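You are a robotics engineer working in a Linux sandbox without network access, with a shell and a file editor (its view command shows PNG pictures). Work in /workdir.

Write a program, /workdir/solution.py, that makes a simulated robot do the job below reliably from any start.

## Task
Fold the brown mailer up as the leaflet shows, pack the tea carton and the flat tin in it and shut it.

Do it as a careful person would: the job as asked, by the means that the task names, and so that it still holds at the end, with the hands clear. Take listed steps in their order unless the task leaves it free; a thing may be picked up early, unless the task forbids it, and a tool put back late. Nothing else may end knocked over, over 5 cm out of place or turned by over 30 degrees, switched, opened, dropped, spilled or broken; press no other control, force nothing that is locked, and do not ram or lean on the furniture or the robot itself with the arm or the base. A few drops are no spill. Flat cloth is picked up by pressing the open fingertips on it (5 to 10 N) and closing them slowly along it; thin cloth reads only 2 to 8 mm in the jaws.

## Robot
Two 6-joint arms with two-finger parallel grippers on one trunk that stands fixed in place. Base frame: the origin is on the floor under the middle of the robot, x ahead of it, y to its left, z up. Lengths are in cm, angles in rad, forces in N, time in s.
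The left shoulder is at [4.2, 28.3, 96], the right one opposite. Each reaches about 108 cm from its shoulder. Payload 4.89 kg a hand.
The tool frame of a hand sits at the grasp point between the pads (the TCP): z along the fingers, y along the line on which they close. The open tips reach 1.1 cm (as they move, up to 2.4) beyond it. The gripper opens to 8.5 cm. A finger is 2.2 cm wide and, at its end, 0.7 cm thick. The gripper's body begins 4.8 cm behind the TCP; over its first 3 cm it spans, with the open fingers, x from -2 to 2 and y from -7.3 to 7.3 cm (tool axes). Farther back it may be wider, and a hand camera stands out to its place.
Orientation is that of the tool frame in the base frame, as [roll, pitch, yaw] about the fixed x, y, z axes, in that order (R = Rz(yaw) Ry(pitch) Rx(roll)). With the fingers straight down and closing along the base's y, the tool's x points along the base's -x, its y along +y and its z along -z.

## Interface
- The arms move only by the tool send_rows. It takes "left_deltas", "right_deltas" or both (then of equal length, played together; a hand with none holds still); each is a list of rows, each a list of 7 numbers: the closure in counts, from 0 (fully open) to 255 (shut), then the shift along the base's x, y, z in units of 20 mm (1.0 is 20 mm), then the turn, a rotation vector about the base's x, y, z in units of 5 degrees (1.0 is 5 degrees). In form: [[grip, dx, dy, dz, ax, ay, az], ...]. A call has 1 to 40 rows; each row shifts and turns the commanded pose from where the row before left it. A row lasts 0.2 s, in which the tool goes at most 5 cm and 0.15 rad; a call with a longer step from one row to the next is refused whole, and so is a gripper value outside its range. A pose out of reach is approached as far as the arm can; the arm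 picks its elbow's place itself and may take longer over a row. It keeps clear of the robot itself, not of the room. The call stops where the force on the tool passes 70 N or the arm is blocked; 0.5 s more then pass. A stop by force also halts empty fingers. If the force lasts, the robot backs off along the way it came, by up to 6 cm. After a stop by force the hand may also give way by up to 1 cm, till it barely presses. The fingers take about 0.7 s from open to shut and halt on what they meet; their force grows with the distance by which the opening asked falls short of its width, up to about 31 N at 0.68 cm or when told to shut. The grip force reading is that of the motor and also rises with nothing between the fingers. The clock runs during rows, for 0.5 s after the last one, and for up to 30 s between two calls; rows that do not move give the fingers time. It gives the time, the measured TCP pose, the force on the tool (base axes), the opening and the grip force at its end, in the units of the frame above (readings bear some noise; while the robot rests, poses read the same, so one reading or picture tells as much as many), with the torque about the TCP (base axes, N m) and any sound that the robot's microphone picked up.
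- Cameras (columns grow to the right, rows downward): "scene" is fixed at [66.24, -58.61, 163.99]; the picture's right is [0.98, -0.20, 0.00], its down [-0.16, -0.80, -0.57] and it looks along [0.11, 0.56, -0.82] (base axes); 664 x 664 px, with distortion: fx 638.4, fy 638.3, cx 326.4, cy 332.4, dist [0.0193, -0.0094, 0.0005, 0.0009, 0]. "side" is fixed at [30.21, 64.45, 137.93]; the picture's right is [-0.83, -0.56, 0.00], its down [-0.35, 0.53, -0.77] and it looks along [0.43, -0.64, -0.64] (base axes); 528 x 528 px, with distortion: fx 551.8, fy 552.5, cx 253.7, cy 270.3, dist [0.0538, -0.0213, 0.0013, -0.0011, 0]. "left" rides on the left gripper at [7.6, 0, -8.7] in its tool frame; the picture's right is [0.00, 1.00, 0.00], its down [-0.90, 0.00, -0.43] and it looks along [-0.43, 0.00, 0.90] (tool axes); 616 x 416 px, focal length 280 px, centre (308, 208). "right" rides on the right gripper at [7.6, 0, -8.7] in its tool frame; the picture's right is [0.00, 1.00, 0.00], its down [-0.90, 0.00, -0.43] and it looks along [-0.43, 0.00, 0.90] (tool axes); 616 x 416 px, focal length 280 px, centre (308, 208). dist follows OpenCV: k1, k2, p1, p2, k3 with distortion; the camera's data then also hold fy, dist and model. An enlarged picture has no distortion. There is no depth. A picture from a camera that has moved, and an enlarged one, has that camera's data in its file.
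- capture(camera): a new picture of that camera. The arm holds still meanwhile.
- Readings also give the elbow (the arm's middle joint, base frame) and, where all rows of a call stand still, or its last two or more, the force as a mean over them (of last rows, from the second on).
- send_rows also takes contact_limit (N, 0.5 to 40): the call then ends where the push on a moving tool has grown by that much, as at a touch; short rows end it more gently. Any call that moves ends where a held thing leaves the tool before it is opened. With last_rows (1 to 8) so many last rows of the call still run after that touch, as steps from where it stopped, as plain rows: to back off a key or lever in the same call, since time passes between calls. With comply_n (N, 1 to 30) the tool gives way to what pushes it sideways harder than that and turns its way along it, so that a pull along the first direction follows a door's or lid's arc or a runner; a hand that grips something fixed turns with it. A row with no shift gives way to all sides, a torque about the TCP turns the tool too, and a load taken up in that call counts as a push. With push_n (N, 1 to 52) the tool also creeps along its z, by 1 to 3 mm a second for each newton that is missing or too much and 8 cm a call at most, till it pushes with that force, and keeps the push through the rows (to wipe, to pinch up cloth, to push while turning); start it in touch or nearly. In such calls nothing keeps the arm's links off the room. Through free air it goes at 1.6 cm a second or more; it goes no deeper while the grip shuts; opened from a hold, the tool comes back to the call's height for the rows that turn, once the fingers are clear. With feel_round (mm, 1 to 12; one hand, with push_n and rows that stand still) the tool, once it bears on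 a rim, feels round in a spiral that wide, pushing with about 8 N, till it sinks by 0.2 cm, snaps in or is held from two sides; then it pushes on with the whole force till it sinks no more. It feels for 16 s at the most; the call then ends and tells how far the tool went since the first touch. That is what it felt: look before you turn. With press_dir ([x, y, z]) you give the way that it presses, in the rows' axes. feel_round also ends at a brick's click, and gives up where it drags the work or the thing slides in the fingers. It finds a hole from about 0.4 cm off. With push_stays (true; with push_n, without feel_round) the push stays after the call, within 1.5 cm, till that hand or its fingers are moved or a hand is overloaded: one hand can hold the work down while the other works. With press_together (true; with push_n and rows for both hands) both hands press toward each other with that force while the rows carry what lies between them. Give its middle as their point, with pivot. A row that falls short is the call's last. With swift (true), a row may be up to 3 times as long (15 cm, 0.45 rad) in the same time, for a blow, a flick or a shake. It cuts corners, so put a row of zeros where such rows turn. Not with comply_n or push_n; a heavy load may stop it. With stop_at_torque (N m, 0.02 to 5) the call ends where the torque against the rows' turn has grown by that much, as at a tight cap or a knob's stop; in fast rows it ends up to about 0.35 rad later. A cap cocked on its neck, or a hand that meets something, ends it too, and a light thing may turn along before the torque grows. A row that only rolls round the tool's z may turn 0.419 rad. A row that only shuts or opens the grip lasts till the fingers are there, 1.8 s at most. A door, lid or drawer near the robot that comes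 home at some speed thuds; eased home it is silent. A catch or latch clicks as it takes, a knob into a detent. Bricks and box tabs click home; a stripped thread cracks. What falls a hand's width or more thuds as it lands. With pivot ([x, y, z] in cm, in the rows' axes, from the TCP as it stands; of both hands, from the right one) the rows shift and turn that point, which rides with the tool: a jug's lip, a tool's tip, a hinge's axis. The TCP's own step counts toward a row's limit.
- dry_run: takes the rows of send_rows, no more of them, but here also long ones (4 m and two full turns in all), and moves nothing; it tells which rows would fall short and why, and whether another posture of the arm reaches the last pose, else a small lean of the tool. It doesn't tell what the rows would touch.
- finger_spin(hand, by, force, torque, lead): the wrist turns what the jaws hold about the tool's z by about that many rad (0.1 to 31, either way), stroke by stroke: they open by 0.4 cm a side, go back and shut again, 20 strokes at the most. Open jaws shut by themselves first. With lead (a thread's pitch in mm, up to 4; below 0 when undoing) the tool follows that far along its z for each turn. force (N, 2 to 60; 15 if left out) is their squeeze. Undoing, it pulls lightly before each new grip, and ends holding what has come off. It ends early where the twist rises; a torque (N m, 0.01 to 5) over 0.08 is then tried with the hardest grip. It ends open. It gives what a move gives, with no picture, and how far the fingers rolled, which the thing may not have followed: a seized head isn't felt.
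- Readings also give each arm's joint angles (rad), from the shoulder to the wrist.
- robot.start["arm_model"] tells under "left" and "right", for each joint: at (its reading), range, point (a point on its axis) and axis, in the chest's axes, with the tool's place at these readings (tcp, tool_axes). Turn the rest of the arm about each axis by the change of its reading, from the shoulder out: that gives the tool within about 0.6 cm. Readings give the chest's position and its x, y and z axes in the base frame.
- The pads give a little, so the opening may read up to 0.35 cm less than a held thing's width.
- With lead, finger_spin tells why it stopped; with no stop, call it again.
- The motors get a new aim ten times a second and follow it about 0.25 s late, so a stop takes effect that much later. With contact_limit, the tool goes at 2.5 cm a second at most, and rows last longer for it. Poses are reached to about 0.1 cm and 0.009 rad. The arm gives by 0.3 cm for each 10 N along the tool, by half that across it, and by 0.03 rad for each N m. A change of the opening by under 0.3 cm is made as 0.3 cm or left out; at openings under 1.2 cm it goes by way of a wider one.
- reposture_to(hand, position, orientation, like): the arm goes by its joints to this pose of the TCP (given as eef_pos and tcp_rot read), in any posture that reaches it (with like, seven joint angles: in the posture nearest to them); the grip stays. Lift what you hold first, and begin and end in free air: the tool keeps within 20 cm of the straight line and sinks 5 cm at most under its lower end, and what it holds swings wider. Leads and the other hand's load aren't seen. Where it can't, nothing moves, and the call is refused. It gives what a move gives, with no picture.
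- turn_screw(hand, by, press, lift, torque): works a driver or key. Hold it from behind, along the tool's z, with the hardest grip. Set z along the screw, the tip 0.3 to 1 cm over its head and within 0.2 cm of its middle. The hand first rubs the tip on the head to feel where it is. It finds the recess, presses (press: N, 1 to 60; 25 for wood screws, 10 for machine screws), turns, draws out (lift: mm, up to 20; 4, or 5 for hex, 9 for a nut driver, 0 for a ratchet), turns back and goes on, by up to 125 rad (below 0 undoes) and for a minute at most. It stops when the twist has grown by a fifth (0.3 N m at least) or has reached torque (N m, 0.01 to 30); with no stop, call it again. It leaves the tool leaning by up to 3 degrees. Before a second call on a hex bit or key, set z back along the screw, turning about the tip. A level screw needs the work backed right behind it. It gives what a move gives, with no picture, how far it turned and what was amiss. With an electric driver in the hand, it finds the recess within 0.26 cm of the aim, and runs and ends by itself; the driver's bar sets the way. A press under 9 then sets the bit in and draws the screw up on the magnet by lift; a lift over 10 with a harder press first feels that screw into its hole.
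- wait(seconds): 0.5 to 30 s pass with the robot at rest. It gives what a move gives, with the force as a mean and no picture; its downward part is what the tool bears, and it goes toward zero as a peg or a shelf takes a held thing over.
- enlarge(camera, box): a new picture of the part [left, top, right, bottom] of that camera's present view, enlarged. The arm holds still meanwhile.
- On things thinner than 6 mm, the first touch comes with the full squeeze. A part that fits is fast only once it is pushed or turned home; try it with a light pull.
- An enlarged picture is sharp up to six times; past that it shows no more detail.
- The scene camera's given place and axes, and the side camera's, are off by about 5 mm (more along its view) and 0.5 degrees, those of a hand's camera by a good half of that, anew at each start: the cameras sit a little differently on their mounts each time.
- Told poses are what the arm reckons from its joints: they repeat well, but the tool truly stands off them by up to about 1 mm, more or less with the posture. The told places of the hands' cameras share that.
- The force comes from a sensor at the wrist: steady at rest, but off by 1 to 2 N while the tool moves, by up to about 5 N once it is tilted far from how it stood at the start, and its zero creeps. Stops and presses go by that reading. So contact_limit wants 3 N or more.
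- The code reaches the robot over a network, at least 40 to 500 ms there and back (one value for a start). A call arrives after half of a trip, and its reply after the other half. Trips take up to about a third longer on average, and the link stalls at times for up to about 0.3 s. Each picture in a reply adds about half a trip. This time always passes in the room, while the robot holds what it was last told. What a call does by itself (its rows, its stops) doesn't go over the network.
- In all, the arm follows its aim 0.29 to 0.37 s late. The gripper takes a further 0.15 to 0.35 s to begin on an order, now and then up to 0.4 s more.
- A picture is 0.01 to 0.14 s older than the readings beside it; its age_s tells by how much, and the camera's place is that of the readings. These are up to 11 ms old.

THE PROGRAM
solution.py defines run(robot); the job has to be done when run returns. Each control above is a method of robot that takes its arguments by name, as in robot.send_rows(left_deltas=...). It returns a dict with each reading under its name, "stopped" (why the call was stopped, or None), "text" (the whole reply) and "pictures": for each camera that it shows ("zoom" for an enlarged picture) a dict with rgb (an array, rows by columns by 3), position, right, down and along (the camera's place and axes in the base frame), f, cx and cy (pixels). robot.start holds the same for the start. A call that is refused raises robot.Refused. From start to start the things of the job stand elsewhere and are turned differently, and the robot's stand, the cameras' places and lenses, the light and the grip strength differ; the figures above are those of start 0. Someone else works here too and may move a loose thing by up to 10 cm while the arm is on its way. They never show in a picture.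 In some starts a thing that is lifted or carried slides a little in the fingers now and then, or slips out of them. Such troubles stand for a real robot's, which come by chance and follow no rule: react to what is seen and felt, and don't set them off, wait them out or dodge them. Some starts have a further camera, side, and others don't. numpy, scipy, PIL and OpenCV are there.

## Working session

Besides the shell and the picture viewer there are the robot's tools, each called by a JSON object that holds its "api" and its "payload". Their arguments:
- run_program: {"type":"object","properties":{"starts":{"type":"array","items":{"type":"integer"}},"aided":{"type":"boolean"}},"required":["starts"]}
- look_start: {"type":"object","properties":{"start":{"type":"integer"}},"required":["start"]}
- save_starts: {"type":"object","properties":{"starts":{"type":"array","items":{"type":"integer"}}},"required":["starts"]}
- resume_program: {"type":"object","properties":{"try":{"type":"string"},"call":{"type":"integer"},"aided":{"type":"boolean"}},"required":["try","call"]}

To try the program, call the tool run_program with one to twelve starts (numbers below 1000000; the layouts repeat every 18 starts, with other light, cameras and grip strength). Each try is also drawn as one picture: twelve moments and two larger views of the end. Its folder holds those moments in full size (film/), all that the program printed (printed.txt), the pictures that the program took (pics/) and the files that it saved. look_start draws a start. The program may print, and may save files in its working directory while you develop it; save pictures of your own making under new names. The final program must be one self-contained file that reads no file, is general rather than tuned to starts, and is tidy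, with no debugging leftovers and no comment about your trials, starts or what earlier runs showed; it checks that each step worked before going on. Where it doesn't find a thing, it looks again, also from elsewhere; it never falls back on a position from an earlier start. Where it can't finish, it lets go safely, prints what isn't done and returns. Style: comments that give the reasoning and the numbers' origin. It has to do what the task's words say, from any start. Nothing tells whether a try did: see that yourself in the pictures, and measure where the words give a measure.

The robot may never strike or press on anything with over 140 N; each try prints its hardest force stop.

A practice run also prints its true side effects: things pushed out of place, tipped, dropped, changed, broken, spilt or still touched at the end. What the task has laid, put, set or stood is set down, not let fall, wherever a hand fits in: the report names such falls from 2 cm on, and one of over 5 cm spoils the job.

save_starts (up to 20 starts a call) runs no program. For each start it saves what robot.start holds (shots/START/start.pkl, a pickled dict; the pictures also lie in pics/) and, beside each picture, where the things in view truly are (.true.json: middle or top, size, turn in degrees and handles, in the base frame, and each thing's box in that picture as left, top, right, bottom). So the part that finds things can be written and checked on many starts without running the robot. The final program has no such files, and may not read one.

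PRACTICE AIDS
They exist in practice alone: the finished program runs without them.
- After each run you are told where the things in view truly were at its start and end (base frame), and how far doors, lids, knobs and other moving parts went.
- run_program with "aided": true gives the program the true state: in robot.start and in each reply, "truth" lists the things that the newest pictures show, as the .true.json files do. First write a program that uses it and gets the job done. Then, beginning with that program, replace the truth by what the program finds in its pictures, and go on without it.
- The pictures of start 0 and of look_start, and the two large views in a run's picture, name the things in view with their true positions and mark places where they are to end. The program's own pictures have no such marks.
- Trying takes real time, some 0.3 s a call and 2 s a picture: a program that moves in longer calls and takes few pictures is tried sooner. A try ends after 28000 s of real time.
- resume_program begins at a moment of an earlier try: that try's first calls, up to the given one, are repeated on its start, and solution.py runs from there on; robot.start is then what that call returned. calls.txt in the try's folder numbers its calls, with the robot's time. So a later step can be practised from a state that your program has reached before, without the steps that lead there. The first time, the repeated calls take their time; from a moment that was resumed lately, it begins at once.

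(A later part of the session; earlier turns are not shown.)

View /workdir/dev/out/ext.png

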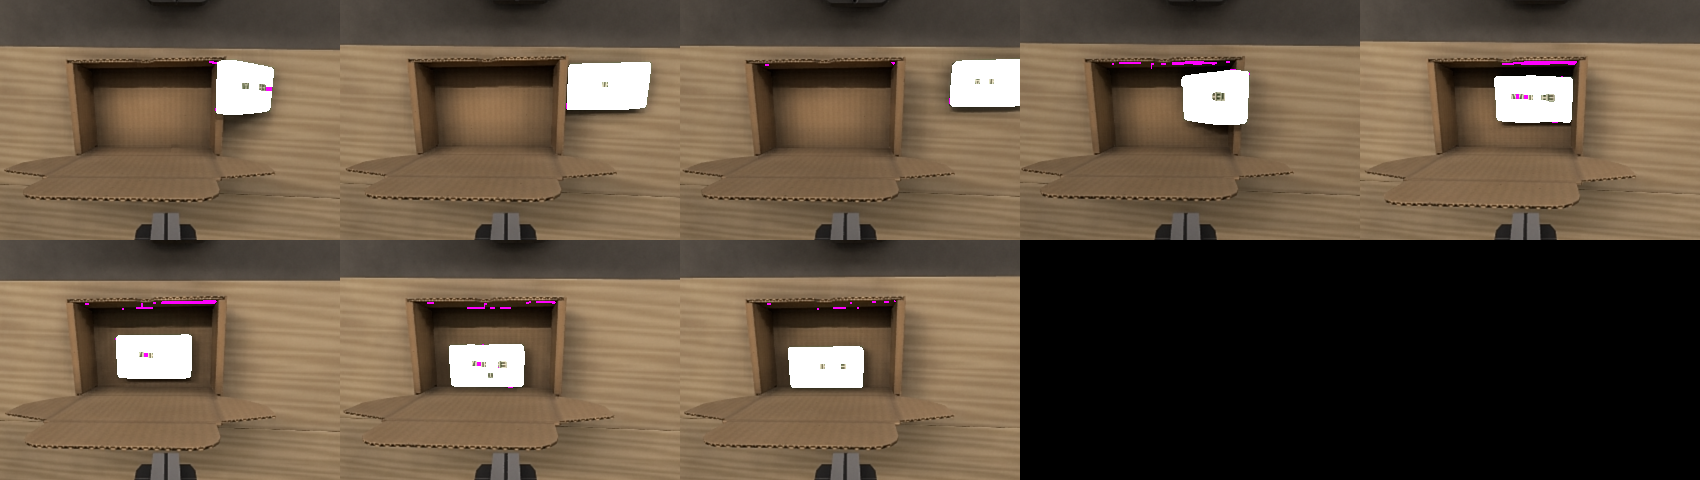

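```bash
cd /workdir && wc -l src/*.py && cat dev/build.sh && cat src/p4_job.py
```

```text
   36 src/exp1.py
    3 src/hack.py
  203 src/p1_arms.py
   74 src/p2_model.py
  347 src/p3_vision.py
  906 src/p4_job.py
    6 src/res.py
   54 src/shim_log.py
   29 src/shim_run.py
   27 src/shim_truth.py
 1685 total
#!/bin/bash
cd /workdir/src
if [ "$1" = final ]; then
python - <<'PY'
import re
s='\n\n'.join(open(f).read().rstrip('\n')+'\n' for f in ('p1_arms.py','p2_model.py','p3_vision.py','p4_job.py'))
s=s.replace("    def mark(self, tag):\n        pass\n\n","")
s=re.sub(r"(?m)^ *self\.mark\(.*\)\n","",s)
s=s.replace("        self.share = fit(pictures, state, unknowns(), (4, 3))\n        if self.share > FOUND:","        if fit(pictures, state, unknowns(), (4, 3)) > FOUND:")
assert 'self.share' not in s and 'self.mark' not in s
open('/workdir/solution.py','w').write(s)
PY
else
cat p1_arms.py p2_model.py p3_vision.py p4_job.py shim_log.py shim_run.py $2 > /workdir/solution.py
fi
python -c "import ast;ast.parse(open('/workdir/solution.py').read())"
# -------------------------------------------------------------------------------------------- job

def swing(inward, angle):
    """Unit vectors along a panel, crease to edge, and out of its inner face.

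    inward points from the edge to the crease while the panel lies flat.
    """
    return -inward * cos(angle) + Z * sin(angle), inward * sin(angle) + Z * cos(angle)


def lid_frame(lid, flap):
    """The flap's crease, direction and outer normal; the lid's angle counts from upright."""
    crease = np.array([HALF_DEPTH, 0, RIM]) + LID * (Z * cos(lid) - U * sin(lid))
    return crease, Z * cos(lid + flap) - U * sin(lid + flap), U * cos(lid + flap) + Z * sin(lid + flap)


# Ways of holding the mailer still. Each gives the holding hand's way in and its way out. A pin
# aims 1.2 below the card's top face, which the arm's give turns into about 25 N.

def pin(point, R, approach, leave):
    down = touching((*point, 0), R, -Z)
    return ([down.moved(d) for d in (*approach, 6 * Z, 1.2 * Z, -0.9 * Z)],
            [down.moved(d) for d in leave])


def pin_back_wall():
    """Leant away, so that the floor can swing up past upright beside it."""
    R = tool(-90, back=26, out=-32)
    return pin((9.6, 1), R, [(0, -8, 16), (0, -2, 9)], [-3 * R[:, 2], -3 * R[:, 2] + (0, -6, 10)])


def pin_outer_wall():
    """Across the tray, on the working side's outer wall, just inside the crease to be made."""
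    return pin((-1.5, 12.8), tool(-90, back=-12, out=-10), [(-3, -25, 14), (-3, 0, 12)], [2 * Z, (-2, 0, 10)])


def pin_floor():
    return pin((-0.8, -3.6), tool(-50, out=-12), [(-1.5, 0, 11)], [2 * Z, 9 * Z, (-1, -6, 14), (-3, -16, 16)])


def pin_side():
    """Open fingers on the flat side wall: two points, so that the blank cannot turn."""
    down = tip_at((0, -17.5, 0), tool(-90, out=-20), OPEN, PAD_HALF_WIDTH)
    return [down.moved(z * Z) for z in (16, 6, 3, 1.2, -0.9)], [down.moved(z * Z) for z in (2, 16)]


def pinch_front_wall():
    grip = tip_at((-HALF_DEPTH, -5.5, 4.3), tool(-90, out=-20), 3)
    way = [grip.moved(-d * grip.R[:, 2]) for d in (13, 6, 3, 0)]
    return way + [grip.opened(0)], [grip, grip, way[0]]


def brace_back_wall():
    """A fingertip behind the tray, the hand leant aside and out of the lid's way."""
    brace = touching((HALF_DEPTH + SKIN, 0.6, 4.8), rot(Z, 46) @ tool(-90, out=-48), -U)
    way = [brace.moved(d) for d in ((0, -20, 8), (3, -12, 4), (3, 0, 1), (0.8, 0, 0), (0, 0, 0))]
    return way, way[2::-1]


# Eye and camera roll for looks at the mailer. The first two are always used, the others at need.
VIEWS = (((-10, 25, 33), 65), ((-18, 15, 35), 35), ((0, 28, 34), 90), ((-14, 22, 44), 60))
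BUMP = 10                 # force that ends a move which should meet nothing
ANY = -180                # least angle of a fold that is only measured


class Job:
    def __init__(self, robot):
        self.arms = Arms(robot)
        self.eyes = Eyes(robot)
        self.state = self.eyes.state
        self.side = 1                             # of the working hand
        self.holds = {}                           # hand: (way of holding, its last pose, way out)
        self.way_back = None                      # to where the good in hand was picked up

    # ---- moving in the mailer's frame

    @property
    def worker(self):
        return HAND[self.side]

    @property
    def holder(self):
        return HAND[-self.side]

    def near(self, part):
        """The name of a panel on the working side."""
        return f'{self.worker} {part}'

    def frame(self, side):
        """Origin and axes of the mailer's frame, mirrored for the right hand."""
        s = self.state
        return np.array([s['x'], s['y'], s['z']]), rot(Z, s['yaw']) * [1, side, 1]

    def world(self, pose, side=None):
        side = side or self.side
        origin, axes = self.frame(side)
        return Pose(origin + axes @ pose.p, axes @ pose.R * [1, side, 1], pose.w)

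    def local(self, point):
        origin, axes = self.frame(self.side)
        return (point - origin) @ axes

    def move(self, work=None, hold=None, **options):
        paths = {hand: [self.world(p) for p in ([path] if isinstance(path, Pose) else path)]
                 for hand, path in ((self.worker, work), (self.holder, hold)) if path is not None}
        return self.arms.follow(paths, **options)

    def move_freely(self, work=None, hold=None, speed=0.5):
        """A slow move, for where the hand passes close to things."""
        if not self.move(work, hold, speed=speed, contact_limit=BUMP):
            raise Trouble('something is in the way')

    def force(self):
        return self.arms.force(self.worker) @ self.frame(self.side)[1]

    def tip(self):
        pose = self.arms.measured(self.worker)
        return self.local(pose.p + pose.R[:, 2] * tip_reach(pose.w))

    def check_pinch(self):
        if self.arms.measured(self.worker).w < 0.12:              # card reads 0.3, empty jaws 0
            raise Trouble('there is no card in the jaws')

    def park(self, *hands):
        """Beside the mailer, but not so near the shoulder that the arm is in its own way."""
        paths = {}
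        for s, hand in HAND.items():
            if hand in hands:
                place = np.array([np.clip(self.state['x'] + 4, 48, 60), 31 * s, self.state['z'] + 23])
                paths[hand] = [Pose(place, tool(90 * s, out=5 * s), OPEN)]
        self.arms.follow(paths, speed=4.5)

    def hold(self, way):
        """The holding hand takes hold, unless it has it already; then the working hand lets go."""
        way_in, way_out = way()
        last = self.world(way_in[-1])
        had, there, _ = self.holds.get(self.holder, (None, last, None))
        anew = had is not way or np.linalg.norm(there.p - last.p) > 1.2
        if anew:
            self.release(self.holder)
            self.move(hold=way_in[:-3], speed=4)
            self.move_freely(hold=way_in[-3:-1])
            self.holds[self.holder] = way, last, [self.world(p) for p in way_out]
            self.move(hold=way_in[-1], speed=0.7, rest=2)
        self.release(self.worker)
        return anew

    def release(self, *hands):
        for hand in hands:
            if hand in self.holds:
                self.arms.follow({hand: self.holds.pop(hand)[2]}, speed=4)

    def let_go(self):
        """Puts back a good in hand; then both hands open a little and back away as they point."""
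        with suppress(Trouble):
            if self.way_back and self.has_good():
                here = self.arms.aim[self.worker]
                self.arms.follow({self.worker: [here.moved(Z * max(0, 13 - self.tip()[2]))]})
                self.move(self.way_back[:-1])
                self.move(self.way_back[-1], speed=0.3, contact_limit=4)
        self.way_back = None
        for hand in (self.worker, self.holder):
            with suppress(OutOfReach):
                if hand not in self.holds:
                    aim = self.arms.aim[hand].opened(min(OPEN, self.arms.aim[hand].w + 1.5))
                    self.arms.follow({hand: [aim, aim, aim.moved(-12 * aim.R[:, 2])]}, speed=2)
                self.release(hand)
            with suppress(OutOfReach):
                self.park(hand)

    # ---- looking and checking

    def pictures_from(self, eye, target, camera, sides):
        """The hands on these sides each take a picture, from the same place on their own side."""
        with suppress(OutOfReach):                # a picture from short of there will do
            self.arms.follow({HAND[s]: [self.world(looking(eye, target, camera), s)] for s in sides}, speed=4.5)
        return [self.eyes.take(HAND[s]) for s in sides]

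    def look(self, expected=None):
        """Finds the mailer anew, and measures the folds that are expected at the given angles."""
        pictures = []
        for eye, camera in VIEWS:
            pictures += self.pictures_from(eye, (0, 4, 3), camera, [self.side])
            if len(pictures) > 1 and self.eyes.track(pictures, expected or {}):
                return pictures
        raise Trouble('the mailer is not to be seen as it should be')

    def achieve(self, step, folds):
        """Does a step until a look shows that it has worked.

        folds gives, for each fold that the step makes, its usual angle and the least that will do.
        """
        for _ in range(3):
            try:
                step()
            except Trouble as trouble:
                print(f'{step.__name__}: {trouble}')
                self.let_go()
            self.look({name: usual for name, (usual, _) in folds.items()})
            wanting = [name for name, (_, least) in folds.items() if self.state[name] < least]
            if not wanting:
                return
            print(f'{step.__name__}: the {wanting[0]} is at {self.state[wanting[0]]:.0f} degrees')
        raise Trouble(f'the {wanting[0]} does not stay folded')

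    def mark(self, tag):
        pass

    def survey(self):
        """Finds the flat blank, the table's height, how the hand cameras sit, and the goods."""
        for x in (52, 38, 66):                    # the middle of the arms' reach first
            self.state.update(x=x, y=0, yaw=0, z=75)              # a usual height for a table
            if self.eyes.find_blank(self.pictures_from((0, 30, 48), (0, 15, 0), 90, HAND)):
                break
        else:
            raise Trouble('there is no flat mailer to be seen')
        probe = tip_at((0, 4, 0), tool(60))
        self.move([probe.moved(0, 8, 18), probe.moved(3 * Z)], speed=4.5)
        if self.move(probe.moved(-2.5 * Z), speed=0.2, contact_limit=4):
            raise Trouble('the mailer is not where it is seen')
        self.mark('touch')
        self.state['z'] += self.tip()[2] - 2 * SKIN
        self.move(probe.moved(0, 8, 18), speed=4.5)
        pictures = []
        for view in (((4, 27, 36), (5, 6, 0), 115), ((-7, 19, 37), (6, 12, 0), 0), ((0, 30, 48), (0, 15, 0), 90)):
            pictures += self.pictures_from(*view, HAND)
            if len(pictures) > 2 and self.eyes.calibrate(pictures):
                break
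        else:
            raise Trouble('the flat mailer is not to be seen as it should be')
        for good in (TEA, TIN):
            self.locate(good)

    def locate(self, good):
        """Looks for a good where it was last seen, then all along the table beside the mailer."""
        x, y = self.state['x'], self.state['y']
        spots = [(x + 2, s * d) for d in (32, 20, 44) for s in (-good.hue, good.hue)]
        if good in self.eyes.goods:
            spots.insert(0, self.eyes.goods[good][:2])
        for spot in spots:
            self.side = 1 if spot[1] > y else -1
            target = self.local(np.array([*spot, self.state['z']]))
            picture, = self.pictures_from(target + (0, 3, 37), target, 80, [self.side])
            if good in self.eyes.find_goods(picture):
                self.side = 1 if self.eyes.goods[good][1] > y else -1
                return
        raise Trouble(f'the {good.name} is not to be seen')

    def push_off(self, good, least):
        """Pushes a good away from the robot, by 8 or more and till all of it is beyond a least u."""
        corners = self.local(block(good, self.eyes.goods[good]))
        near = corners[:, 0].min()
        start, end = near - 2.3, max(near + 8, least)

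        def pose(u, z):                           # two fingers, so that it does not slew past them
            return tip_at((u, corners[:, 1].mean(), z), tool(back=40), 3, -PAD_HALF_WIDTH)

        self.move([pose(start + 14, 14), pose(start, 7), pose(start, 4)], speed=4)
        self.move_freely([pose(start, 0.5), pose(end, 0.5)])
        self.mark('low pushed')
        self.move([pose(end - 2.5, 1), pose(end - 2.5, 10)])

    # ---- front and back walls

    def pry(self, crease, inward, length, finger, top):
        """Lifts a flat panel by friction on its cut edge, and leaves it creased part way up.

        No finger gets under card that lies flat. Pushed toward its crease with 8 N, the edge
        follows the pad instead. finger(point, angle) is the pose that puts the pad at a point.
        Returns False, with nothing done, if there is no table beside the edge.
        """
        def pose(angle, radius, z):
            return finger(np.asarray(crease) + swing(inward, angle)[0] * radius + Z * z, angle)

        self.move([pose(0, length + 0.8, 9), pose(0, length + 0.8, 3.2)], speed=4)
        self.move_freely(pose(0, length + 0.8, 0.6))
        zero = self.force()
        # The pad has to rest lightly on the table, or it rides over the card. The arm gives 1 cm per 30 N.
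        for z in (-0.2, -0.35, -0.5):
            self.move(pose(0, length + 0.8, z), speed=0.5, rest=2)
            load = (self.force() - zero)[2]
            if load > 3:                          # the sensor drifts by up to 2
                break
        else:
            self.move(pose(0, length + 0.8, 9))
            return False
        z += (load - 1) / 30
        radius = length - 0.36
        self.move([pose(0, length + 0.8, z), pose(0, radius, z)], speed=0.6)
        for _ in range(4):
            push = (zero - self.force()) @ inward
            if push > 6.5:
                break
            radius -= min(0.4, (8 - push) * 0.05)
            self.move(pose(0, radius, z), speed=0.5)
        self.mark(f'pry z={z:.2f} k={length - radius:.2f}')
        self.move([pose(a, radius, z) for a in steps(0, 14, 4)], speed=0.6)
        self.move([pose(a, radius, z) for a in steps(14, top, 5)], speed=1.2)
        self.arms.wait(2)
        self.mark('top')
        kept = 0.55 * (top - 14.5)                # a crease is elastic up to 14.5 degrees
        self.move([pose(a, radius, z) for a in steps(top, kept, 5)] + [pose(kept, length + 1.5, z)], speed=1.5)
        self.mark('set')
        return True

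    def drag(self, distance):
        """Draws the blank away from the robot with the hand that pins it."""
        way, last, way_out = self.holds[self.holder]
< truncated lines 337-624 >
...)
        self.move(squeeze(1, 1.6).opened(3), rest=3)
        self.move([squeeze(1, 10).opened(3), tip_at((0, 8.65, 9.5), tool())], rest=2)
        self.mark('free')
        # A press on the wall's top clicks the tabs home, and at some 20 N flattens the top.
        self.move(tip_at((0, 8.65, 6.9), tool()), speed=1)
        self.move(tip_at((0, 8.65, 5.6), tool()), speed=0.15, rest=2)
        self.mark('seat')
        self.move([tip_at((0, 8.65, 10), tool()), tip_at((-3, 14, 18), tool())])
        self.release(self.holder)

    def lock_sides(self):
        for _ in HAND:
            self.side *= -1
            self.achieve(self.crease_side, {self.near('wall top'): (28, 15), self.near('inner wall'): (1, ANY)})
            self.arms.heard = ''
            for _ in range(2):                    # it can stand with its tabs short of their slots
                if 'click' not in self.arms.heard:
                    self.achieve(self.roll_side, {self.near(part): (90, 90) for part in SIDE_PARTS})

    # ---- packing

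    def has_good(self):
        """The tea is held with 5 to 8 N and the tin with about 20; empty jaws at rest read 0."""
        return self.arms.reading[self.worker + '_finger_force'] > 2 and self.arms.measured(self.worker).w > 4

    def carry(self, path, **options):
        self.move(path, **options)
        if not self.has_good():
            raise Trouble('the jaws are empty')

    def fetch(self, good, offset, lean, camera):
        """Picks a good up across its width and brings it beside the tray, the camera at an angle.

        It is held offset from its middle toward the camera, with the wrist leant that way.
        """
        _, width, height = good.size
        wide, shut = width + 2.4, width - 0.35    # the pads give 0.35, so this is a light hold
        place = self.eyes.goods[good]
        away = U * max(0, 49 - place[0])          # the hand turns there, off the shoulder

        def pose(angle, z, w):
            R = tool(angle)
            point = self.local(place[:3]) + R[:, 0] * offset + Z * (height - 1.3 + z)
            return tip_at(point, R @ rot(V, -lean), width).opened(w)

        def way_in(angle):                        # in steps, or the wrist would turn the short way round
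            return ([pose(a, 14, wide).moved(away) for a in steps(80, angle, 60)]
                    + [pose(angle, z, wide) for z in (10, 7, 0)])

        def check_place():
            if not is_at(self.eyes.take(self.worker), good, place):
                raise Trouble(f'the {good.name} has been moved')

        # Either end will do. The wrist turns 10 degrees short of a full turn; the closing jaws make up for that.
        heading = self.side * (self.state['yaw'] - place[3]) % 180
        ends = sorted(heading + np.arange(-360, 181, 180), key=lambda a: abs(a - 50))[:3]
        for angle in (end + skew for skew in (0, 7, -7) for end in ends):
            if self.arms.can_follow({self.worker: [self.world(p) for p in way_in(angle)]}):
                break
        else:
            if away.any():                        # with the wrist leant, the arm reaches nearer in
                self.push_off(good, 40 - self.state['x'])
            raise Trouble(f'the {good.name} lay out of reach')
        self.move(way_in(angle)[:-1], speed=4.5)
        check_place()
        self.move(pose(angle, 3, wide))
        if not self.move(pose(angle, 0, wide), speed=0.3, contact_limit=5):
            raise Trouble(f'the jaws do not get down beside the {good.name}')
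        self.mark('down')
        check_place()
        self.move(pose(angle, 0, width + 0.4), rest=1)
        self.carry(pose(angle, 0, shut), rest=3)
        self.mark('grip')
        # It is carried low, so that it has not far to fall if it slips.
        way = [pose(angle, z, shut) for z in (0, 3)]
        way += [pose(a, 3.5, shut).moved(away) for a in (angle, *steps(angle, camera, 60))]
        beside = tip_at((-3, 23, 4.3), tool(camera), width).opened(shut)
        self.way_back = [beside.moved(9 * Z), beside] + way[::-1]
        self.move(way[1], speed=1.5)
        self.carry(way[2:] + [beside])
        self.mark('high')

    def lay_tea(self):
        """Lays the tea along the tray, where the flap and wings pass it.

        The finger links meet the walls before the tips are as low as the tea. So it is held near one
        end and aslant, and let go when the other end is on the floor.
        """
        width = TEA.size[1]

        def pose(u, z, w=width - 0.35):
            return tip_at((u, 3.6, z), tool(90, back=-3), width).opened(w)

        self.hold(pinch_front_wall)
        self.fetch(TEA, 3.2, 17, 90)
        self.carry([pose(-3, 12).moved(15 * V), pose(-1.5, 11.5)])
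        self.mark('over')
        self.move_freely([pose(-1, 7), pose(0, 5)])
        self.move(pose(0.15, 3.5), speed=0.5)
        self.mark('low')
        self.move(pose(0.15, 3.5, width + 0.3), rest=3)
        self.move([pose(u, z, width + 0.3) for u, z in ((0, 5), (-1, 7), (-2, 11))], speed=1.5)
        self.mark('out')
        self.move(pose(-5, 18, width + 0.3).moved(5 * V))

    def lay_tin(self):
        """Sets the tin on the tea, with the jaws along the tray, where they have room."""
        width, u = TIN.size[1], 0.4               # off the middle, to leave room for the flap

        def pose(z, w=width - 0.35):
            return tip_at((u, -0.3, z), tool(back=-4), width).opened(w)

        self.fetch(TIN, 0, 4, 0)
        self.carry([pose(10).moved(-3, 18, 0), pose(10).moved(-3, 6, 0), pose(10).moved(-U)])
        self.mark('over')
        seen = find_good(self.eyes.take(self.worker), TIN, self.state['z'] + 9.3, held=True)
        if seen is not None:                      # it may have slid in the fingers
            u -= np.clip(self.local(seen[:3])[0] - self.tip()[0], -2, 0.8)
        self.mark(f'u={u:.2f}')
        self.move_freely([pose(8), pose(4.6)])
        self.move(pose(2.4), speed=0.2, contact_limit=4)
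        self.mark('low')
        self.arms.follow({self.worker: [self.arms.aim[self.worker].opened(width + 1.2)]}, rest=2)
        self.move([pose(8, width + 1.2), pose(13, width + 1.2).moved(-2 * U), pose(18, width + 1.2).moved(-5, 8, 0)])
        self.mark('out')

    def extent(self, good):
        """Least and greatest (u, v) of a good in or by the tray, as seen from above; or None."""
        top = self.state['z'] + 2 * SKIN + TEA.size[2] + TIN.size[2] * (good is TIN)
        for eye in ((-1, 5, 41), (-5, 1, 41)):    # glare may hide it from one of them
            picture, = self.pictures_from(eye, (0, 2, 0), 0, [self.side])
            spots = self.local(self.eyes.spots_of(picture, good, top))[:, :2]
            spots = spots[np.all(np.abs(spots) < (10, 24), 1)]
            if len(spots) > 500:                  # the whole of it fills over 2000 pixels
                return np.percentile(spots, [1, 99], axis=0)
        return None

    def slide(self, extent):
        """Slides a good to the tray's middle or, if outside, to where the jaws get round it.

        The fingertips press on its trailing end. If it leans on the wall, that is its highest edge,
        and it comes down as it goes.
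        """
        def pose(point, z):
            return tip_at((*point, z), tool(90, back=-4))

        u, v = extent.mean(0)
        self.side *= 1 if v > 0 else -1
        middle = np.array([u, abs(v)])
        shift = (np.array([0.5, 0]) if abs(v) < HALF_WIDTH else np.array([u, 21])) - middle
        start = middle - (0, np.sign(shift[1]) * max(0, extent[1, 1] - v - 1.5))
        self.park(*HAND.values())
        self.hold(pinch_front_wall)
        self.move([pose(start, 16).moved(-2, 10, 0), pose(start, 11)], speed=4)
        if self.move(pose(start, 1), speed=0.4, contact_limit=4):
            raise Trouble('it is not where it is seen')
        self.mark('low touch')
        self.arms.wipe(self.worker, self.world(pose(start + shift, self.tip()[2])), 5)
        self.mark('low slid')
        self.move([pose(start + shift, 11), pose(start + shift, 16).moved(-2, 10, 0)])

    def settle(self, good):
        """Tells whether a good is packed, after seeing to one that has slipped and landed badly."""
        for _ in range(5):
            self.release(self.holder)
            self.park(self.holder)
            self.look()
            extent = self.extent(good)
            self.mark(f'out extent {None if extent is None else extent.round(1).tolist()}')
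            if extent is None or abs(extent[:, 1].mean()) > 18:
                return False
            if extent[0, 0] > -4.3 and np.abs(extent[:, 1]).max() < 6.9:      # flap and wings come in aslant
                return True
            try:
                self.slide(extent)
            except Trouble as trouble:
                print(f'slide: {trouble}')
                self.let_go()
        raise Trouble(f'the {good.name} does not come to lie right')

    def pack(self, good, lay):
        for _ in range(5):
            self.park(self.worker)
            self.release(self.holder)
            self.locate(good)
            try:
                lay()
            except Trouble as trouble:
                print(f'{lay.__name__}: {trouble}')
                self.let_go()
            self.way_back = None
            if self.settle(good):
                return
        raise Trouble(f'the {good.name} does not get into the mailer')

    # ---- shutting

    def fold_wing(self):
        """Turns a wing in and squeezes it against the lid, which alone would just give way."""
        crease = np.array([HALF_DEPTH, WING_CREASE, RIM + 5.6])
        R = tool(90, out=48)

        def pose(angle, slack=0):
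            along, normal = V * cos(angle) - U * sin(angle), -U * cos(angle) - V * sin(angle)
            pad = PAD_THICKNESS * (angle < 90)    # up to square it is the pad's back that pushes
            point = (crease + along * (3.6 + pad) - normal * SKIN
                     + U * (pad - ramp(angle, [0, 20, 60, 90], [0, 0.8, 0.5, 0])))
            behind = HALF_DEPTH + SKIN + slack + ramp(angle, [0, 40, 95, 115], [0, 1.2, 1.2, 0])
            w = max(0, behind - point[0])
            return tip_at(point, R, w, -PAD_HALF_WIDTH, -np.sign(R[0, 1]) * w / 2)

        self.hold(pinch_front_wall)
        self.move([pose(0).moved(d) for d in ((-4, 14, 6), (3, 8, 3), (3, 0, 0))], speed=4)
        self.move([pose(a) for a in steps(0, 88, 11)], speed=1.2)
        self.move([pose(a) for a in steps(88, 130, 11)], speed=1)
        self.move([pose(a) for a in steps(130, 160, 9)], speed=0.6, rest=1)
        self.mark('wing')
        self.arms.wait(3)
        off = pose(91, 0.6)
        self.move([pose(a, 0.6) for a in steps(160, 91, 12)] + [off.moved(0, 4, 1), off.moved(0, 9, 5)])
        self.mark('set')

    def crease_flap(self):
        """Pinches the flap and creases it part way, keeping the lid under it upright."""
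        def pose(lid, flap, w=0, above=0):
            crease, along, _ = lid_frame(lid, flap)
            R = tool(90, back=-lid - flap, out=30)
            return Pose(crease + V * 3 + along * 3 - R[:, 2] * (tip_reach(0.3) + above), R, w)

        lid, flap = self.state['back wall'] - 90 + self.state['lid'], self.state['flap']
        self.hold(pinch_front_wall)
        self.move([pose(lid, flap, 5, 6).moved(10 * V), pose(lid, flap, 5, 6), pose(lid, flap, 5)], speed=4)
        self.move(pose(lid, flap), rest=2)
        self.mark('pinch')
        self.check_pinch()
        self.move([pose(ramp(a, [0, 40], [0, -3]), a) for a in steps(flap, 72, 6)], speed=1)
        self.arms.wait(2)
        self.move([pose(ramp(a, [38, 72], [0, -3]), a) for a in steps(72, 38, 6)], speed=1.5)
        self.move(pose(0, 38, 3), rest=2)
        self.move(pose(0, 38, 3, 6))
        self.mark('set')

    def tuck_flap(self):
        """Closes the lid with one finger while the other keeps the flap turned in.

        The flap only clears the front wall's rim if it is folded by more than 105 degrees then.
        """
        lid0 = np.clip(self.state['lid'], 0, 70)
        start = min(lid0 + self.state['flap'], 160)

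        def astride(front, rear):
            span = rear - front
            R = tool(90, back=-np.degrees(np.arctan2(span[2], span[0])), out=10)
            return tip_at((front + rear) / 2 + Z * PAD_HALF_WIDTH * sin(10), R, np.linalg.norm(span))

        def on_lid(lid, inset):
            crease, along, outer = lid_frame(lid, 0)
            return crease - along * inset + outer * SKIN

        def tuck(total):                          # the flap's angle from upright
            lid = max(lid0, ramp(total, [38, 89, 160, 183], [0, 15, 47, 70]))
            crease, along, outer = lid_frame(lid, total - lid)
            pad = PAD_THICKNESS * (total < 90)
            front = (crease + along * (3.3 + pad) + outer * SKIN + U * pad
                     + (U * sin(lid) - Z * cos(lid)) * ramp(total, [60, 120], [0, 0.3]))
            rear, share = on_lid(lid, ramp(total, [135, 183], [2.8, 3.8])), ramp(total, [105, 140], [0, 1])
            return astride(front, (1 - share) * (front + U * 5.8) + share * rear)

        def press(lid):
            return astride(on_lid(lid, 3.8) - U * 5.8, on_lid(lid, 3.8))

        self.hold(brace_back_wall)
        self.move([tuck(start).moved(d) for d in ((-2, 4, 5), 4 * Z, Z)])
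        self.move([tuck(a) for a in steps(start, 162, 5)], speed=0.8)
        self.mark('162')
        self.move([tuck(a) for a in steps(162, 181, 4)], speed=0.8)
        self.mark('181')
        self.move(press(70), speed=0.8)
        self.move([press(a) for a in steps(70, 88, 4)], speed=0.6)
        self.move([press(a) for a in steps(88, 96, 2)], speed=0.3, rest=3)
        self.mark('96')
        self.move(press(90).moved(8 * Z), speed=2)
        self.release(self.holder)

    def shut(self):
        for self.side in (self.side, -self.side):
            self.achieve(self.fold_wing, {self.near('wing'): (96, 85)})
        self.achieve(self.crease_flap, {'flap': (38, 22)})
        self.achieve(self.tuck_flap, {'lid': (91, 84), 'flap': (89, 55)})
        self.park(*HAND.values())


def run(robot):
    job = Job(robot)
    stages = [('find the things', job.survey),
              ('raise the front and back walls', job.raise_walls),
              ('turn the ears in', job.turn_ears_in),
              ('roll and lock the side walls', job.lock_sides),
              ('pack the tea carton', lambda: job.pack(TEA, job.lay_tea)),
              ('pack the flat tin', lambda: job.pack(TIN, job.lay_tin)),
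              ('shut the lid', job.shut)]
    for done, (_, stage) in enumerate(stages):
        try:
            stage()
        except (Trouble, robot.Refused) as trouble:
            print(f'Giving up: {trouble}. Not done:', ', '.join(name for name, _ in stages[done:]))
            with suppress(Trouble, robot.Refused):
                job.let_go()
            return
    print('The mailer is folded, packed and shut.')
```

```bash
cd /workdir && cat src/p3_vision.py
```

```text
# ----------------------------------------------------------------------------------------- vision

# Card and table are about equally bright, but the card is redder: log(red / green) is 0.05 higher
# on its inner face and 0.1 on its outer one, in light and in shade.
REDDER = 0.05
HALO = 0.45               # the dark cut edge makes the card look wider by so many pixels
FOUND = 0.55              # share of the outline that has to be seen; a good fit has 0.75 to 0.95
STANDING = ('front wall', 'back wall', 'lid')     # these shift a little when others are folded


def edge_spots():
    """Spots along all edges of the flat blank: their panel's number, place and outward direction."""
    spots = []
    for number, panel in enumerate(PANELS.values()):
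        for a, b in zip(panel.outline, np.roll(panel.outline, -1, 0)):
            count = int(np.linalg.norm(b - a) / 0.7)
            spots += [(number, a + (b - a) * (i + 0.5) / count, np.cross(unit(b - a), Z)) for i in range(count)]
    return map(np.array, zip(*spots))


def slabs():
    """Each panel as planes (normal, offset) that bound it: inner face, outer face, cut edges."""
    planes = np.zeros((len(PANELS), 12, 4))
    planes[:, 0], planes[:, 1:] = (*Z, 2 * SKIN), (*-Z, 0)
    for row, panel in zip(planes, PANELS.values()):
        normals = np.cross(unit(np.roll(panel.outline, -1, 0) - panel.outline), Z)
        row[2:2 + len(normals)] = np.c_[normals, np.sum(normals * panel.outline, 1)]
    return planes


SPOT_PANEL, SPOT_PLACE, SPOT_OUT = edge_spots()
SLABS = slabs()


def folded(state):
    """Rotation and shift that take each panel from the flat blank to its place in the base frame."""
    placed = {None: (rot(Z, state['yaw']), np.array([state['x'], state['y'], state['z']]))}
    for name, panel in PANELS.items():
        R, shift = placed[panel.parent]
        turn = rot(panel.axis, state[name])
        placed[name] = R @ turn, shift + R @ (panel.pivot - turn @ panel.pivot)
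    return tuple(map(np.array, zip(*(placed[name] for name in PANELS))))


def spots_at(state, places, panels):
    R, shift = folded(state)
    return np.einsum('nij,nj->ni', R[panels], places) + shift[panels]


def first_hit(state, eye, rays, points=0):
    """The panel that each ray meets first (-1 for none), and a point's height over the face met."""
    R, shift = folded(state)
    normals = np.einsum('pij,pkj->pki', R, SLABS[..., :3])
    room = SLABS[..., 3] - np.einsum('pki,pi->pk', normals, eye - shift)
    rate = np.einsum('ni,pki->npk', rays, normals, optimize=True) + 1e-9
    depth = room / rate
    entry = np.where(rate < 0, depth, 0)
    near = entry.max(2)
    near[near >= np.where(rate > 0, depth, np.inf).min(2)] = np.inf
    panel, rows = near.argmin(1), np.arange(len(rays))
    face = entry[rows, panel].argmax(1)
    height = np.sum(normals[panel, face] * (points - eye), 1) - room[panel, face]
    return np.where(np.isfinite(near.min(1)), panel, -1), height


class Picture:
    """A camera's picture; mount holds the camera's true shift and turn from its told place."""

    def __init__(self, data, mount):
        self.told = np.array(data['position']), np.array([data['right'], data['down'], data['along']])
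        self.f, self.centre, self.mount = data['f'], np.array([data['cx'], data['cy']]) - 0.5, mount
        rgb = cv2.GaussianBlur(data['rgb'].astype(np.float32), (0, 0), 0.7)
        red, green, blue = np.log(rgb + 2).transpose(2, 0, 1)
        self.redness, self.brownness, self.light = red - green, red - blue, red
        # The grippers are black, and so is what lies beyond the picture's border.
        lit = cv2.GaussianBlur(rgb.max(2), (0, 0), 1.5) > 40
        self.usable = cv2.erode(lit.astype(np.float32), np.ones((5, 5)), borderValue=0)

    def camera(self):
        eye, axes = self.told
        return eye + self.mount[:3] @ axes, Rotation.from_rotvec(self.mount[3:], degrees=True).as_matrix() @ axes

    def project(self, points):
        eye, axes = self.camera()
        seen = (points - eye) @ axes.T
        return self.centre + self.f * seen[..., :2] / np.maximum(seen[..., 2:], 1)

    def rays(self, pixels):
        return unit(np.c_[(pixels - self.centre) / self.f, np.ones(len(pixels))] @ self.camera()[1])


def sample(image, pixels):
    return map_coordinates(image, [pixels[..., 1], pixels[..., 0]], order=1)


class Edges:
    """The edges of the mailer that a picture should show, and the steps in colour across them."""

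    def __init__(self, picture, state, whole=False):
        panel, place, out = SPOT_PANEL, SPOT_PLACE, SPOT_OUT
        pixel, ahead, beyond, above = (picture.project(spots_at(state, place + 0.1 * d, panel))
                                       for d in (0, np.cross(Z, out), out, Z))
        along = unit(ahead - pixel)
        normal = along[:, ::-1] * (1, -1)
        normal *= np.sign(np.sum((beyond - pixel) * normal, 1))[:, None]
        # Of the two faces' edges it is the outermost one that makes the outline.
        place = place + SKIN * np.outer(np.sign(np.sum((above - pixel) * normal, 1)), Z)
        points = spots_at(state, place, panel)
        pixel, eye = picture.project(points), picture.camera()[0]
        keep = first_hit(state, eye, picture.rays(pixel - 0.7 * normal))[0] == panel
        free = np.ones(len(panel), bool)          # only table or room behind the edge
        for distance in (0.7, 3):
            other, height = first_hit(state, eye, picture.rays(pixel + distance * normal), points)
            free &= other < 0
            keep &= (other < 0) | (height > 0.8)
        if not whole:
            keep &= sample(picture.usable, pixel) > 0.99
        if keep.any() and not whole:                            # the other arm is grey, white or blue
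            brown = sample(picture.brownness, pixel - 2 * normal)
            keep &= brown > np.median(brown[keep]) - 0.25
        self.picture = picture
        self.panel, self.place, self.pixel, self.normal, self.along, self.free = (
            a[keep] for a in (panel, place, pixel, normal, along, free))

    def strength(self, reach):
        """Offsets across the edges in pixels, and how well each looks like the edge (1 is well)."""
        offsets = np.arange(-reach - 5, reach + 5.1, 0.5)
        grid = (self.pixel[:, None, None] + (offsets + HALO)[:, None, None] * self.normal[:, None, None]
                + np.arange(-2, 3)[:, None] * self.along[:, None, None])
        red, light = (-9 * gaussian_filter1d(sample(image, grid).mean(2), 2.5, order=1)[:, 10:-10]
                      for image in (self.picture.redness, self.picture.light))
        # Card in front of card differs mostly in brightness, either way round.
        return offsets[10:-10], np.where(self.free[:, None], red / REDDER, np.hypot(red / REDDER, light / 0.3))

    def found(self, reach):
        """Each edge's likeliest offset and its weight."""
        offsets, strength = self.strength(reach)
        peak = (strength[:, 1:-1] > strength[:, :-2]) & (strength[:, 1:-1] >= strength[:, 2:])
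        best = 1 + np.argmax(peak * np.minimum(strength[:, 1:-1], 1.2) * np.exp(-0.5 * (offsets[1:-1] / reach) ** 2), 1)
        a, b, c = (strength[np.arange(len(best)), best + k] for k in (-1, 0, 1))
        good = (b > a) & (b >= c) & (b > 0.25)
        offset = offsets[best] + 0.25 * (a - c) / np.where(good, a - 2 * b + c, np.inf)
        return offset, good * np.minimum(b, 1) * np.where(self.free, 1, 0.3)

    def pairs(self, state, gap):
        """Points just inside and just outside the outline, as the camera sees it."""
        points = spots_at(state, self.place, self.panel)
        across = self.normal @ self.picture.camera()[1][:2]
        return np.array([points - gap * across, points + gap * across])[:, self.free]

    def shift(self, state):
        """How far the edges move across themselves in another state."""
        return np.sum((self.picture.project(spots_at(state, self.place, self.panel)) - self.pixel) * self.normal, 1)


def fit(pictures, state, unknowns, reaches=(7, 4, 3)):
    """Fits the model's edges to the pictures' and returns the share of its outline that is found.

    unknowns lists (container, key, spread): what may change, and by about how much.
    """
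    def values():
        return np.array([box[key] for box, key, _ in unknowns])

    start, spread = values(), np.array([s for _, _, s in unknowns])
    for reach in reaches:
        edges = [Edges(picture, state) for picture in pictures]
        offset, weight = map(np.concatenate, zip(*(e.found(reach) for e in edges)))
        columns = []
        for box, key, s in unknowns:
            box[key] += 0.01 * s
            columns.append(np.concatenate([e.shift(state) for e in edges]) / 0.01)
            box[key] -= 0.01 * s
        J, step = np.array(columns).T, np.zeros(len(unknowns))
        for scale in np.geomspace(reach, 0.8, 8):
            # Neighbouring spots share their errors, so each counts as a fifth of a reading to a pixel.
            w = 0.2 * weight / (1 + ((offset - J @ step) / scale) ** 2) ** 2
            step = np.linalg.solve(J.T * w @ J + np.eye(len(step)), J.T * w @ offset + (start - values()) / spread)
        for (box, key, s), change in zip(unknowns, step):
            box[key] += change * s
    free = np.concatenate([e.free for e in edges])
    return np.sum(free & (weight > 0) & (np.abs(offset - J @ step) < 1.5)) / max(free.sum(), 60)


def support(pictures, state):
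    """Grows with each of the model's edges that the pictures show, and falls with each they lack."""
    total = 0
    for picture in pictures:
        edges = Edges(picture, state)
        strength = np.clip(edges.strength(1)[1].max(1, initial=0), 0, 1)
        total += np.sum(np.where(edges.free, strength - 0.4, 0.5 * (strength - 0.5)))
    return total


def scan(pictures, state, name, low, high):
    """Sets a fold to the angle that the pictures bear out best; in doubt it stays where it is."""
    start = state[name]
    tips = [spots_at({**state, name: a}, SPOT_PLACE, SPOT_PANEL) for a in (start, start + 1)]
    step = 0.4 / np.linalg.norm(tips[1] - tips[0], axis=1).max()
    angles = start + step * np.arange(np.floor((low - start) / step), np.ceil((high - start) / step) + 1)
    state[name] = max(angles, key=lambda a: support(pictures, {**state, name: a}) - min(3, abs(a - start) / 4))


def search(pictures, state, reach, turn):
    """Tries all places within reach (cm) and turn (degrees) for a redder inside of the outline."""
    step = max(reach / 30, 0.4)
    line = np.arange(-reach, reach + 0.01, step)
    shifts = np.stack(np.meshgrid(line, line, [0]), -1).reshape(-1, 1, 3)
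    origin = np.array([state['x'], state['y'], state['z']])
    turns = np.arange(-turn, turn + 0.01, 3 * step)
    score = np.zeros((len(turns), len(shifts)))
    for picture in pictures:
        edges = Edges(picture, state, whole=True)
        pairs = edges.pairs(state, step + 0.3)[:, ::3] - origin
        red = cv2.GaussianBlur(picture.redness, (0, 0), 1.5)
        red = np.pad(np.where(picture.usable > 0, red, np.nan), 1, constant_values=np.nan)
        for row, angle in zip(score, turns):
            pixels = picture.project(pairs[:, None] @ rot(Z, angle).T + origin + shifts)
            column, line = np.clip(pixels + 1.5, 0, np.array(red.shape[::-1]) - 1).astype(int).transpose(3, 0, 1, 2)
            inside, outside = red[line, column]
            row += np.nansum(np.clip((inside - outside) / REDDER, -1, 1), 1)
    i, j = np.unravel_index(score.argmax(), score.shape)
    state.update(x=origin[0] + shifts[j, 0, 0], y=origin[1] + shifts[j, 0, 1], yaw=state['yaw'] + turns[i])


def coloured(picture, good):
    """The pixels in a good's colour, with its white print filled in."""
    # log(red * blue / green ** 2) is about -0.08 for wood and card, -1.5 for the tea, 1.5 for the tin.
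    # The darker a pixel, the more of that may be grain.
    mask = good.hue * (2 * picture.redness - picture.brownness + 0.08) > 0.2 + 6 * np.exp(-picture.light)
    return cv2.morphologyEx(cv2.medianBlur(mask.astype(np.uint8), 3), cv2.MORPH_CLOSE, np.ones((5, 5)))


def on_level(picture, pixels, z):
    eye, rays = picture.camera()[0], picture.rays(pixels)
    return eye + rays * (z - eye[2]) / np.minimum(rays[:, 2:], -0.01)


def block(good, place, margin=0):
    """The corners of a level good whose underside's middle and turn are (x, y, z, yaw)."""
    cube = np.array(list(product((-0.5, 0.5), (-0.5, 0.5), (0, 1))))
    return cube * (good.size + 2 * margin * (U + V)) @ rot(Z, place[3]).T + place[:3]


def is_at(picture, good, place):
    """Whether a good's colour shows at a place and does not stick out of it. Glare may hide a part."""
    mask = coloured(picture, good)
    corners = (picture.project(block(good, place, margin)).round().astype(np.int32) for margin in (0, 0.8))
    inside, near = (cv2.fillConvexPoly(np.zeros_like(mask), cv2.convexHull(c), 1) > 0 for c in corners)
    patches = cv2.connectedComponents(mask)[1]
    own = np.isin(patches, patches[inside & (mask > 0)])
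    return np.sum(own & inside) > 0.1 * inside.sum() + 30 * np.sum(own & ~near)


def find_good(picture, good, z, held=False):
    """Place (x, y, z, yaw) of a level good with its underside at z, or near z if held; or None.

    Each patch of its colour is compared with the outline of such a block, by how far both reach in
    24 directions. That tells it from other things of that colour.
    """
    length, width, height = good.size
    directions = np.array([(cos(a), sin(a)) for a in range(0, 360, 15)]).T
    eye, axes = picture.camera()
    least, place = 0.25, None                     # the true good fits to about 0.1
    for patch in cv2.findContours(coloured(picture, good), cv2.RETR_EXTERNAL, cv2.CHAIN_APPROX_SIMPLE)[0]:
        patch = patch[:, 0]
        top = on_level(picture, patch, z + height)
        middle, (a, b), yaw = cv2.minAreaRect(top[:, :2].astype(np.float32))
        depth = (top.mean(0) - eye) @ axes[2]
        if depth > 55 or not 0.6 < a * b / length / width < 2.5:
            continue

        def misfit(q):
            outline = picture.project(block(good, q))
            miss = (outline @ directions).max(0) - (patch @ directions).max(0) - 0.8      # blur rounds it off
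            return np.append(miss * depth / picture.f, (q[2] - z) * (0.1 if held else 10))

        best = least_squares(misfit, [*middle, z, yaw + 90 * (a < b)], loss='soft_l1', f_scale=0.15)
        if np.abs(best.fun).mean() < least:
            least, place = np.abs(best.fun).mean(), best.x
    return place


class Eyes:
    """Takes the pictures and keeps what they tell of the mailer and the goods."""

    def __init__(self, robot):
        self.robot = robot
        self.state = dict.fromkeys([*PLACE, 'z', *PANELS], 0.0)
        self.mounts = {hand: np.zeros(6) for hand in HAND.values()}
        self.goods = {}

    def take(self, hand):
        return Picture(self.robot.capture(camera=hand)['pictures'][hand], self.mounts[hand])

    def place(self):
        return [(self.state, key, spread) for key, spread in zip(PLACE, (0.5, 0.5, 1.5))]

    def find_blank(self, pictures):
        """Finds the flat blank anywhere in view, and roughly how high the table is."""
        search(pictures, self.state, 24, 60)
        unknowns = [(self.state, key, 3) for key in (*PLACE, 'z')]
        return fit(pictures, self.state, unknowns, (10, 7, 4, 3)) > FOUND

    def calibrate(self, pictures):
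        """Finds how the cameras sit, some 0.3 cm and degrees off their told places."""
        search(pictures[:2], self.state, 12, 24)
        fit(pictures, self.state, self.place())
        unknowns = [(mount, i, 0.3) for mount in self.mounts.values() for i in range(6)]
        return fit(pictures, self.state, self.place() + unknowns, (7, 4, 3, 3)) > FOUND

    def track(self, pictures, expected):
        """Finds the mailer near its last place and measures the folds expected at given angles."""
        state, before = self.state, dict(self.state)
        state.update(expected)

        def unknowns():                           # a fold that is locked square stays so
            folds = [name for name in PANELS if name in expected or name in STANDING and state['back wall']]
            return self.place() + [(state, name, 5 if name in expected else 2) for name in folds if state[name] != 90]

        if fit(pictures, state, unknowns(), (7, 4)) < FOUND:      # someone may have moved it
            near = dict(state)
            state.update(expected)
            search(pictures, state, 12, 24)
            fit(pictures, state, unknowns(), (7, 4))
            state.update(max(near, dict(state), key=lambda s: support(pictures, s)))
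        for name in PANELS:
            if name in expected:
                low, high = sorted((before[name], expected[name]))
                scan(pictures, state, name, low - 15, high + 20)
                if expected[name] == 90 and abs(state[name] - 90) < 15:
                    state[name] = 90
        self.share = fit(pictures, state, unknowns(), (4, 3))
        if self.share > FOUND:
            return True
        state.update(before)
        return False

    def find_goods(self, picture):
        """Notes the goods that lie on the table in full view, and returns them."""
        places = {good: find_good(picture, good, self.state['z']) for good in (TEA, TIN)}
        found = {good: place for good, place in places.items() if place is not None}
        self.goods.update(found)
        return found

    def spots_of(self, picture, good, z):
        """The places that show a good's colour, taken to be at a height z."""
        return on_level(picture, np.argwhere(coloured(picture, good))[:, ::-1], z)
```

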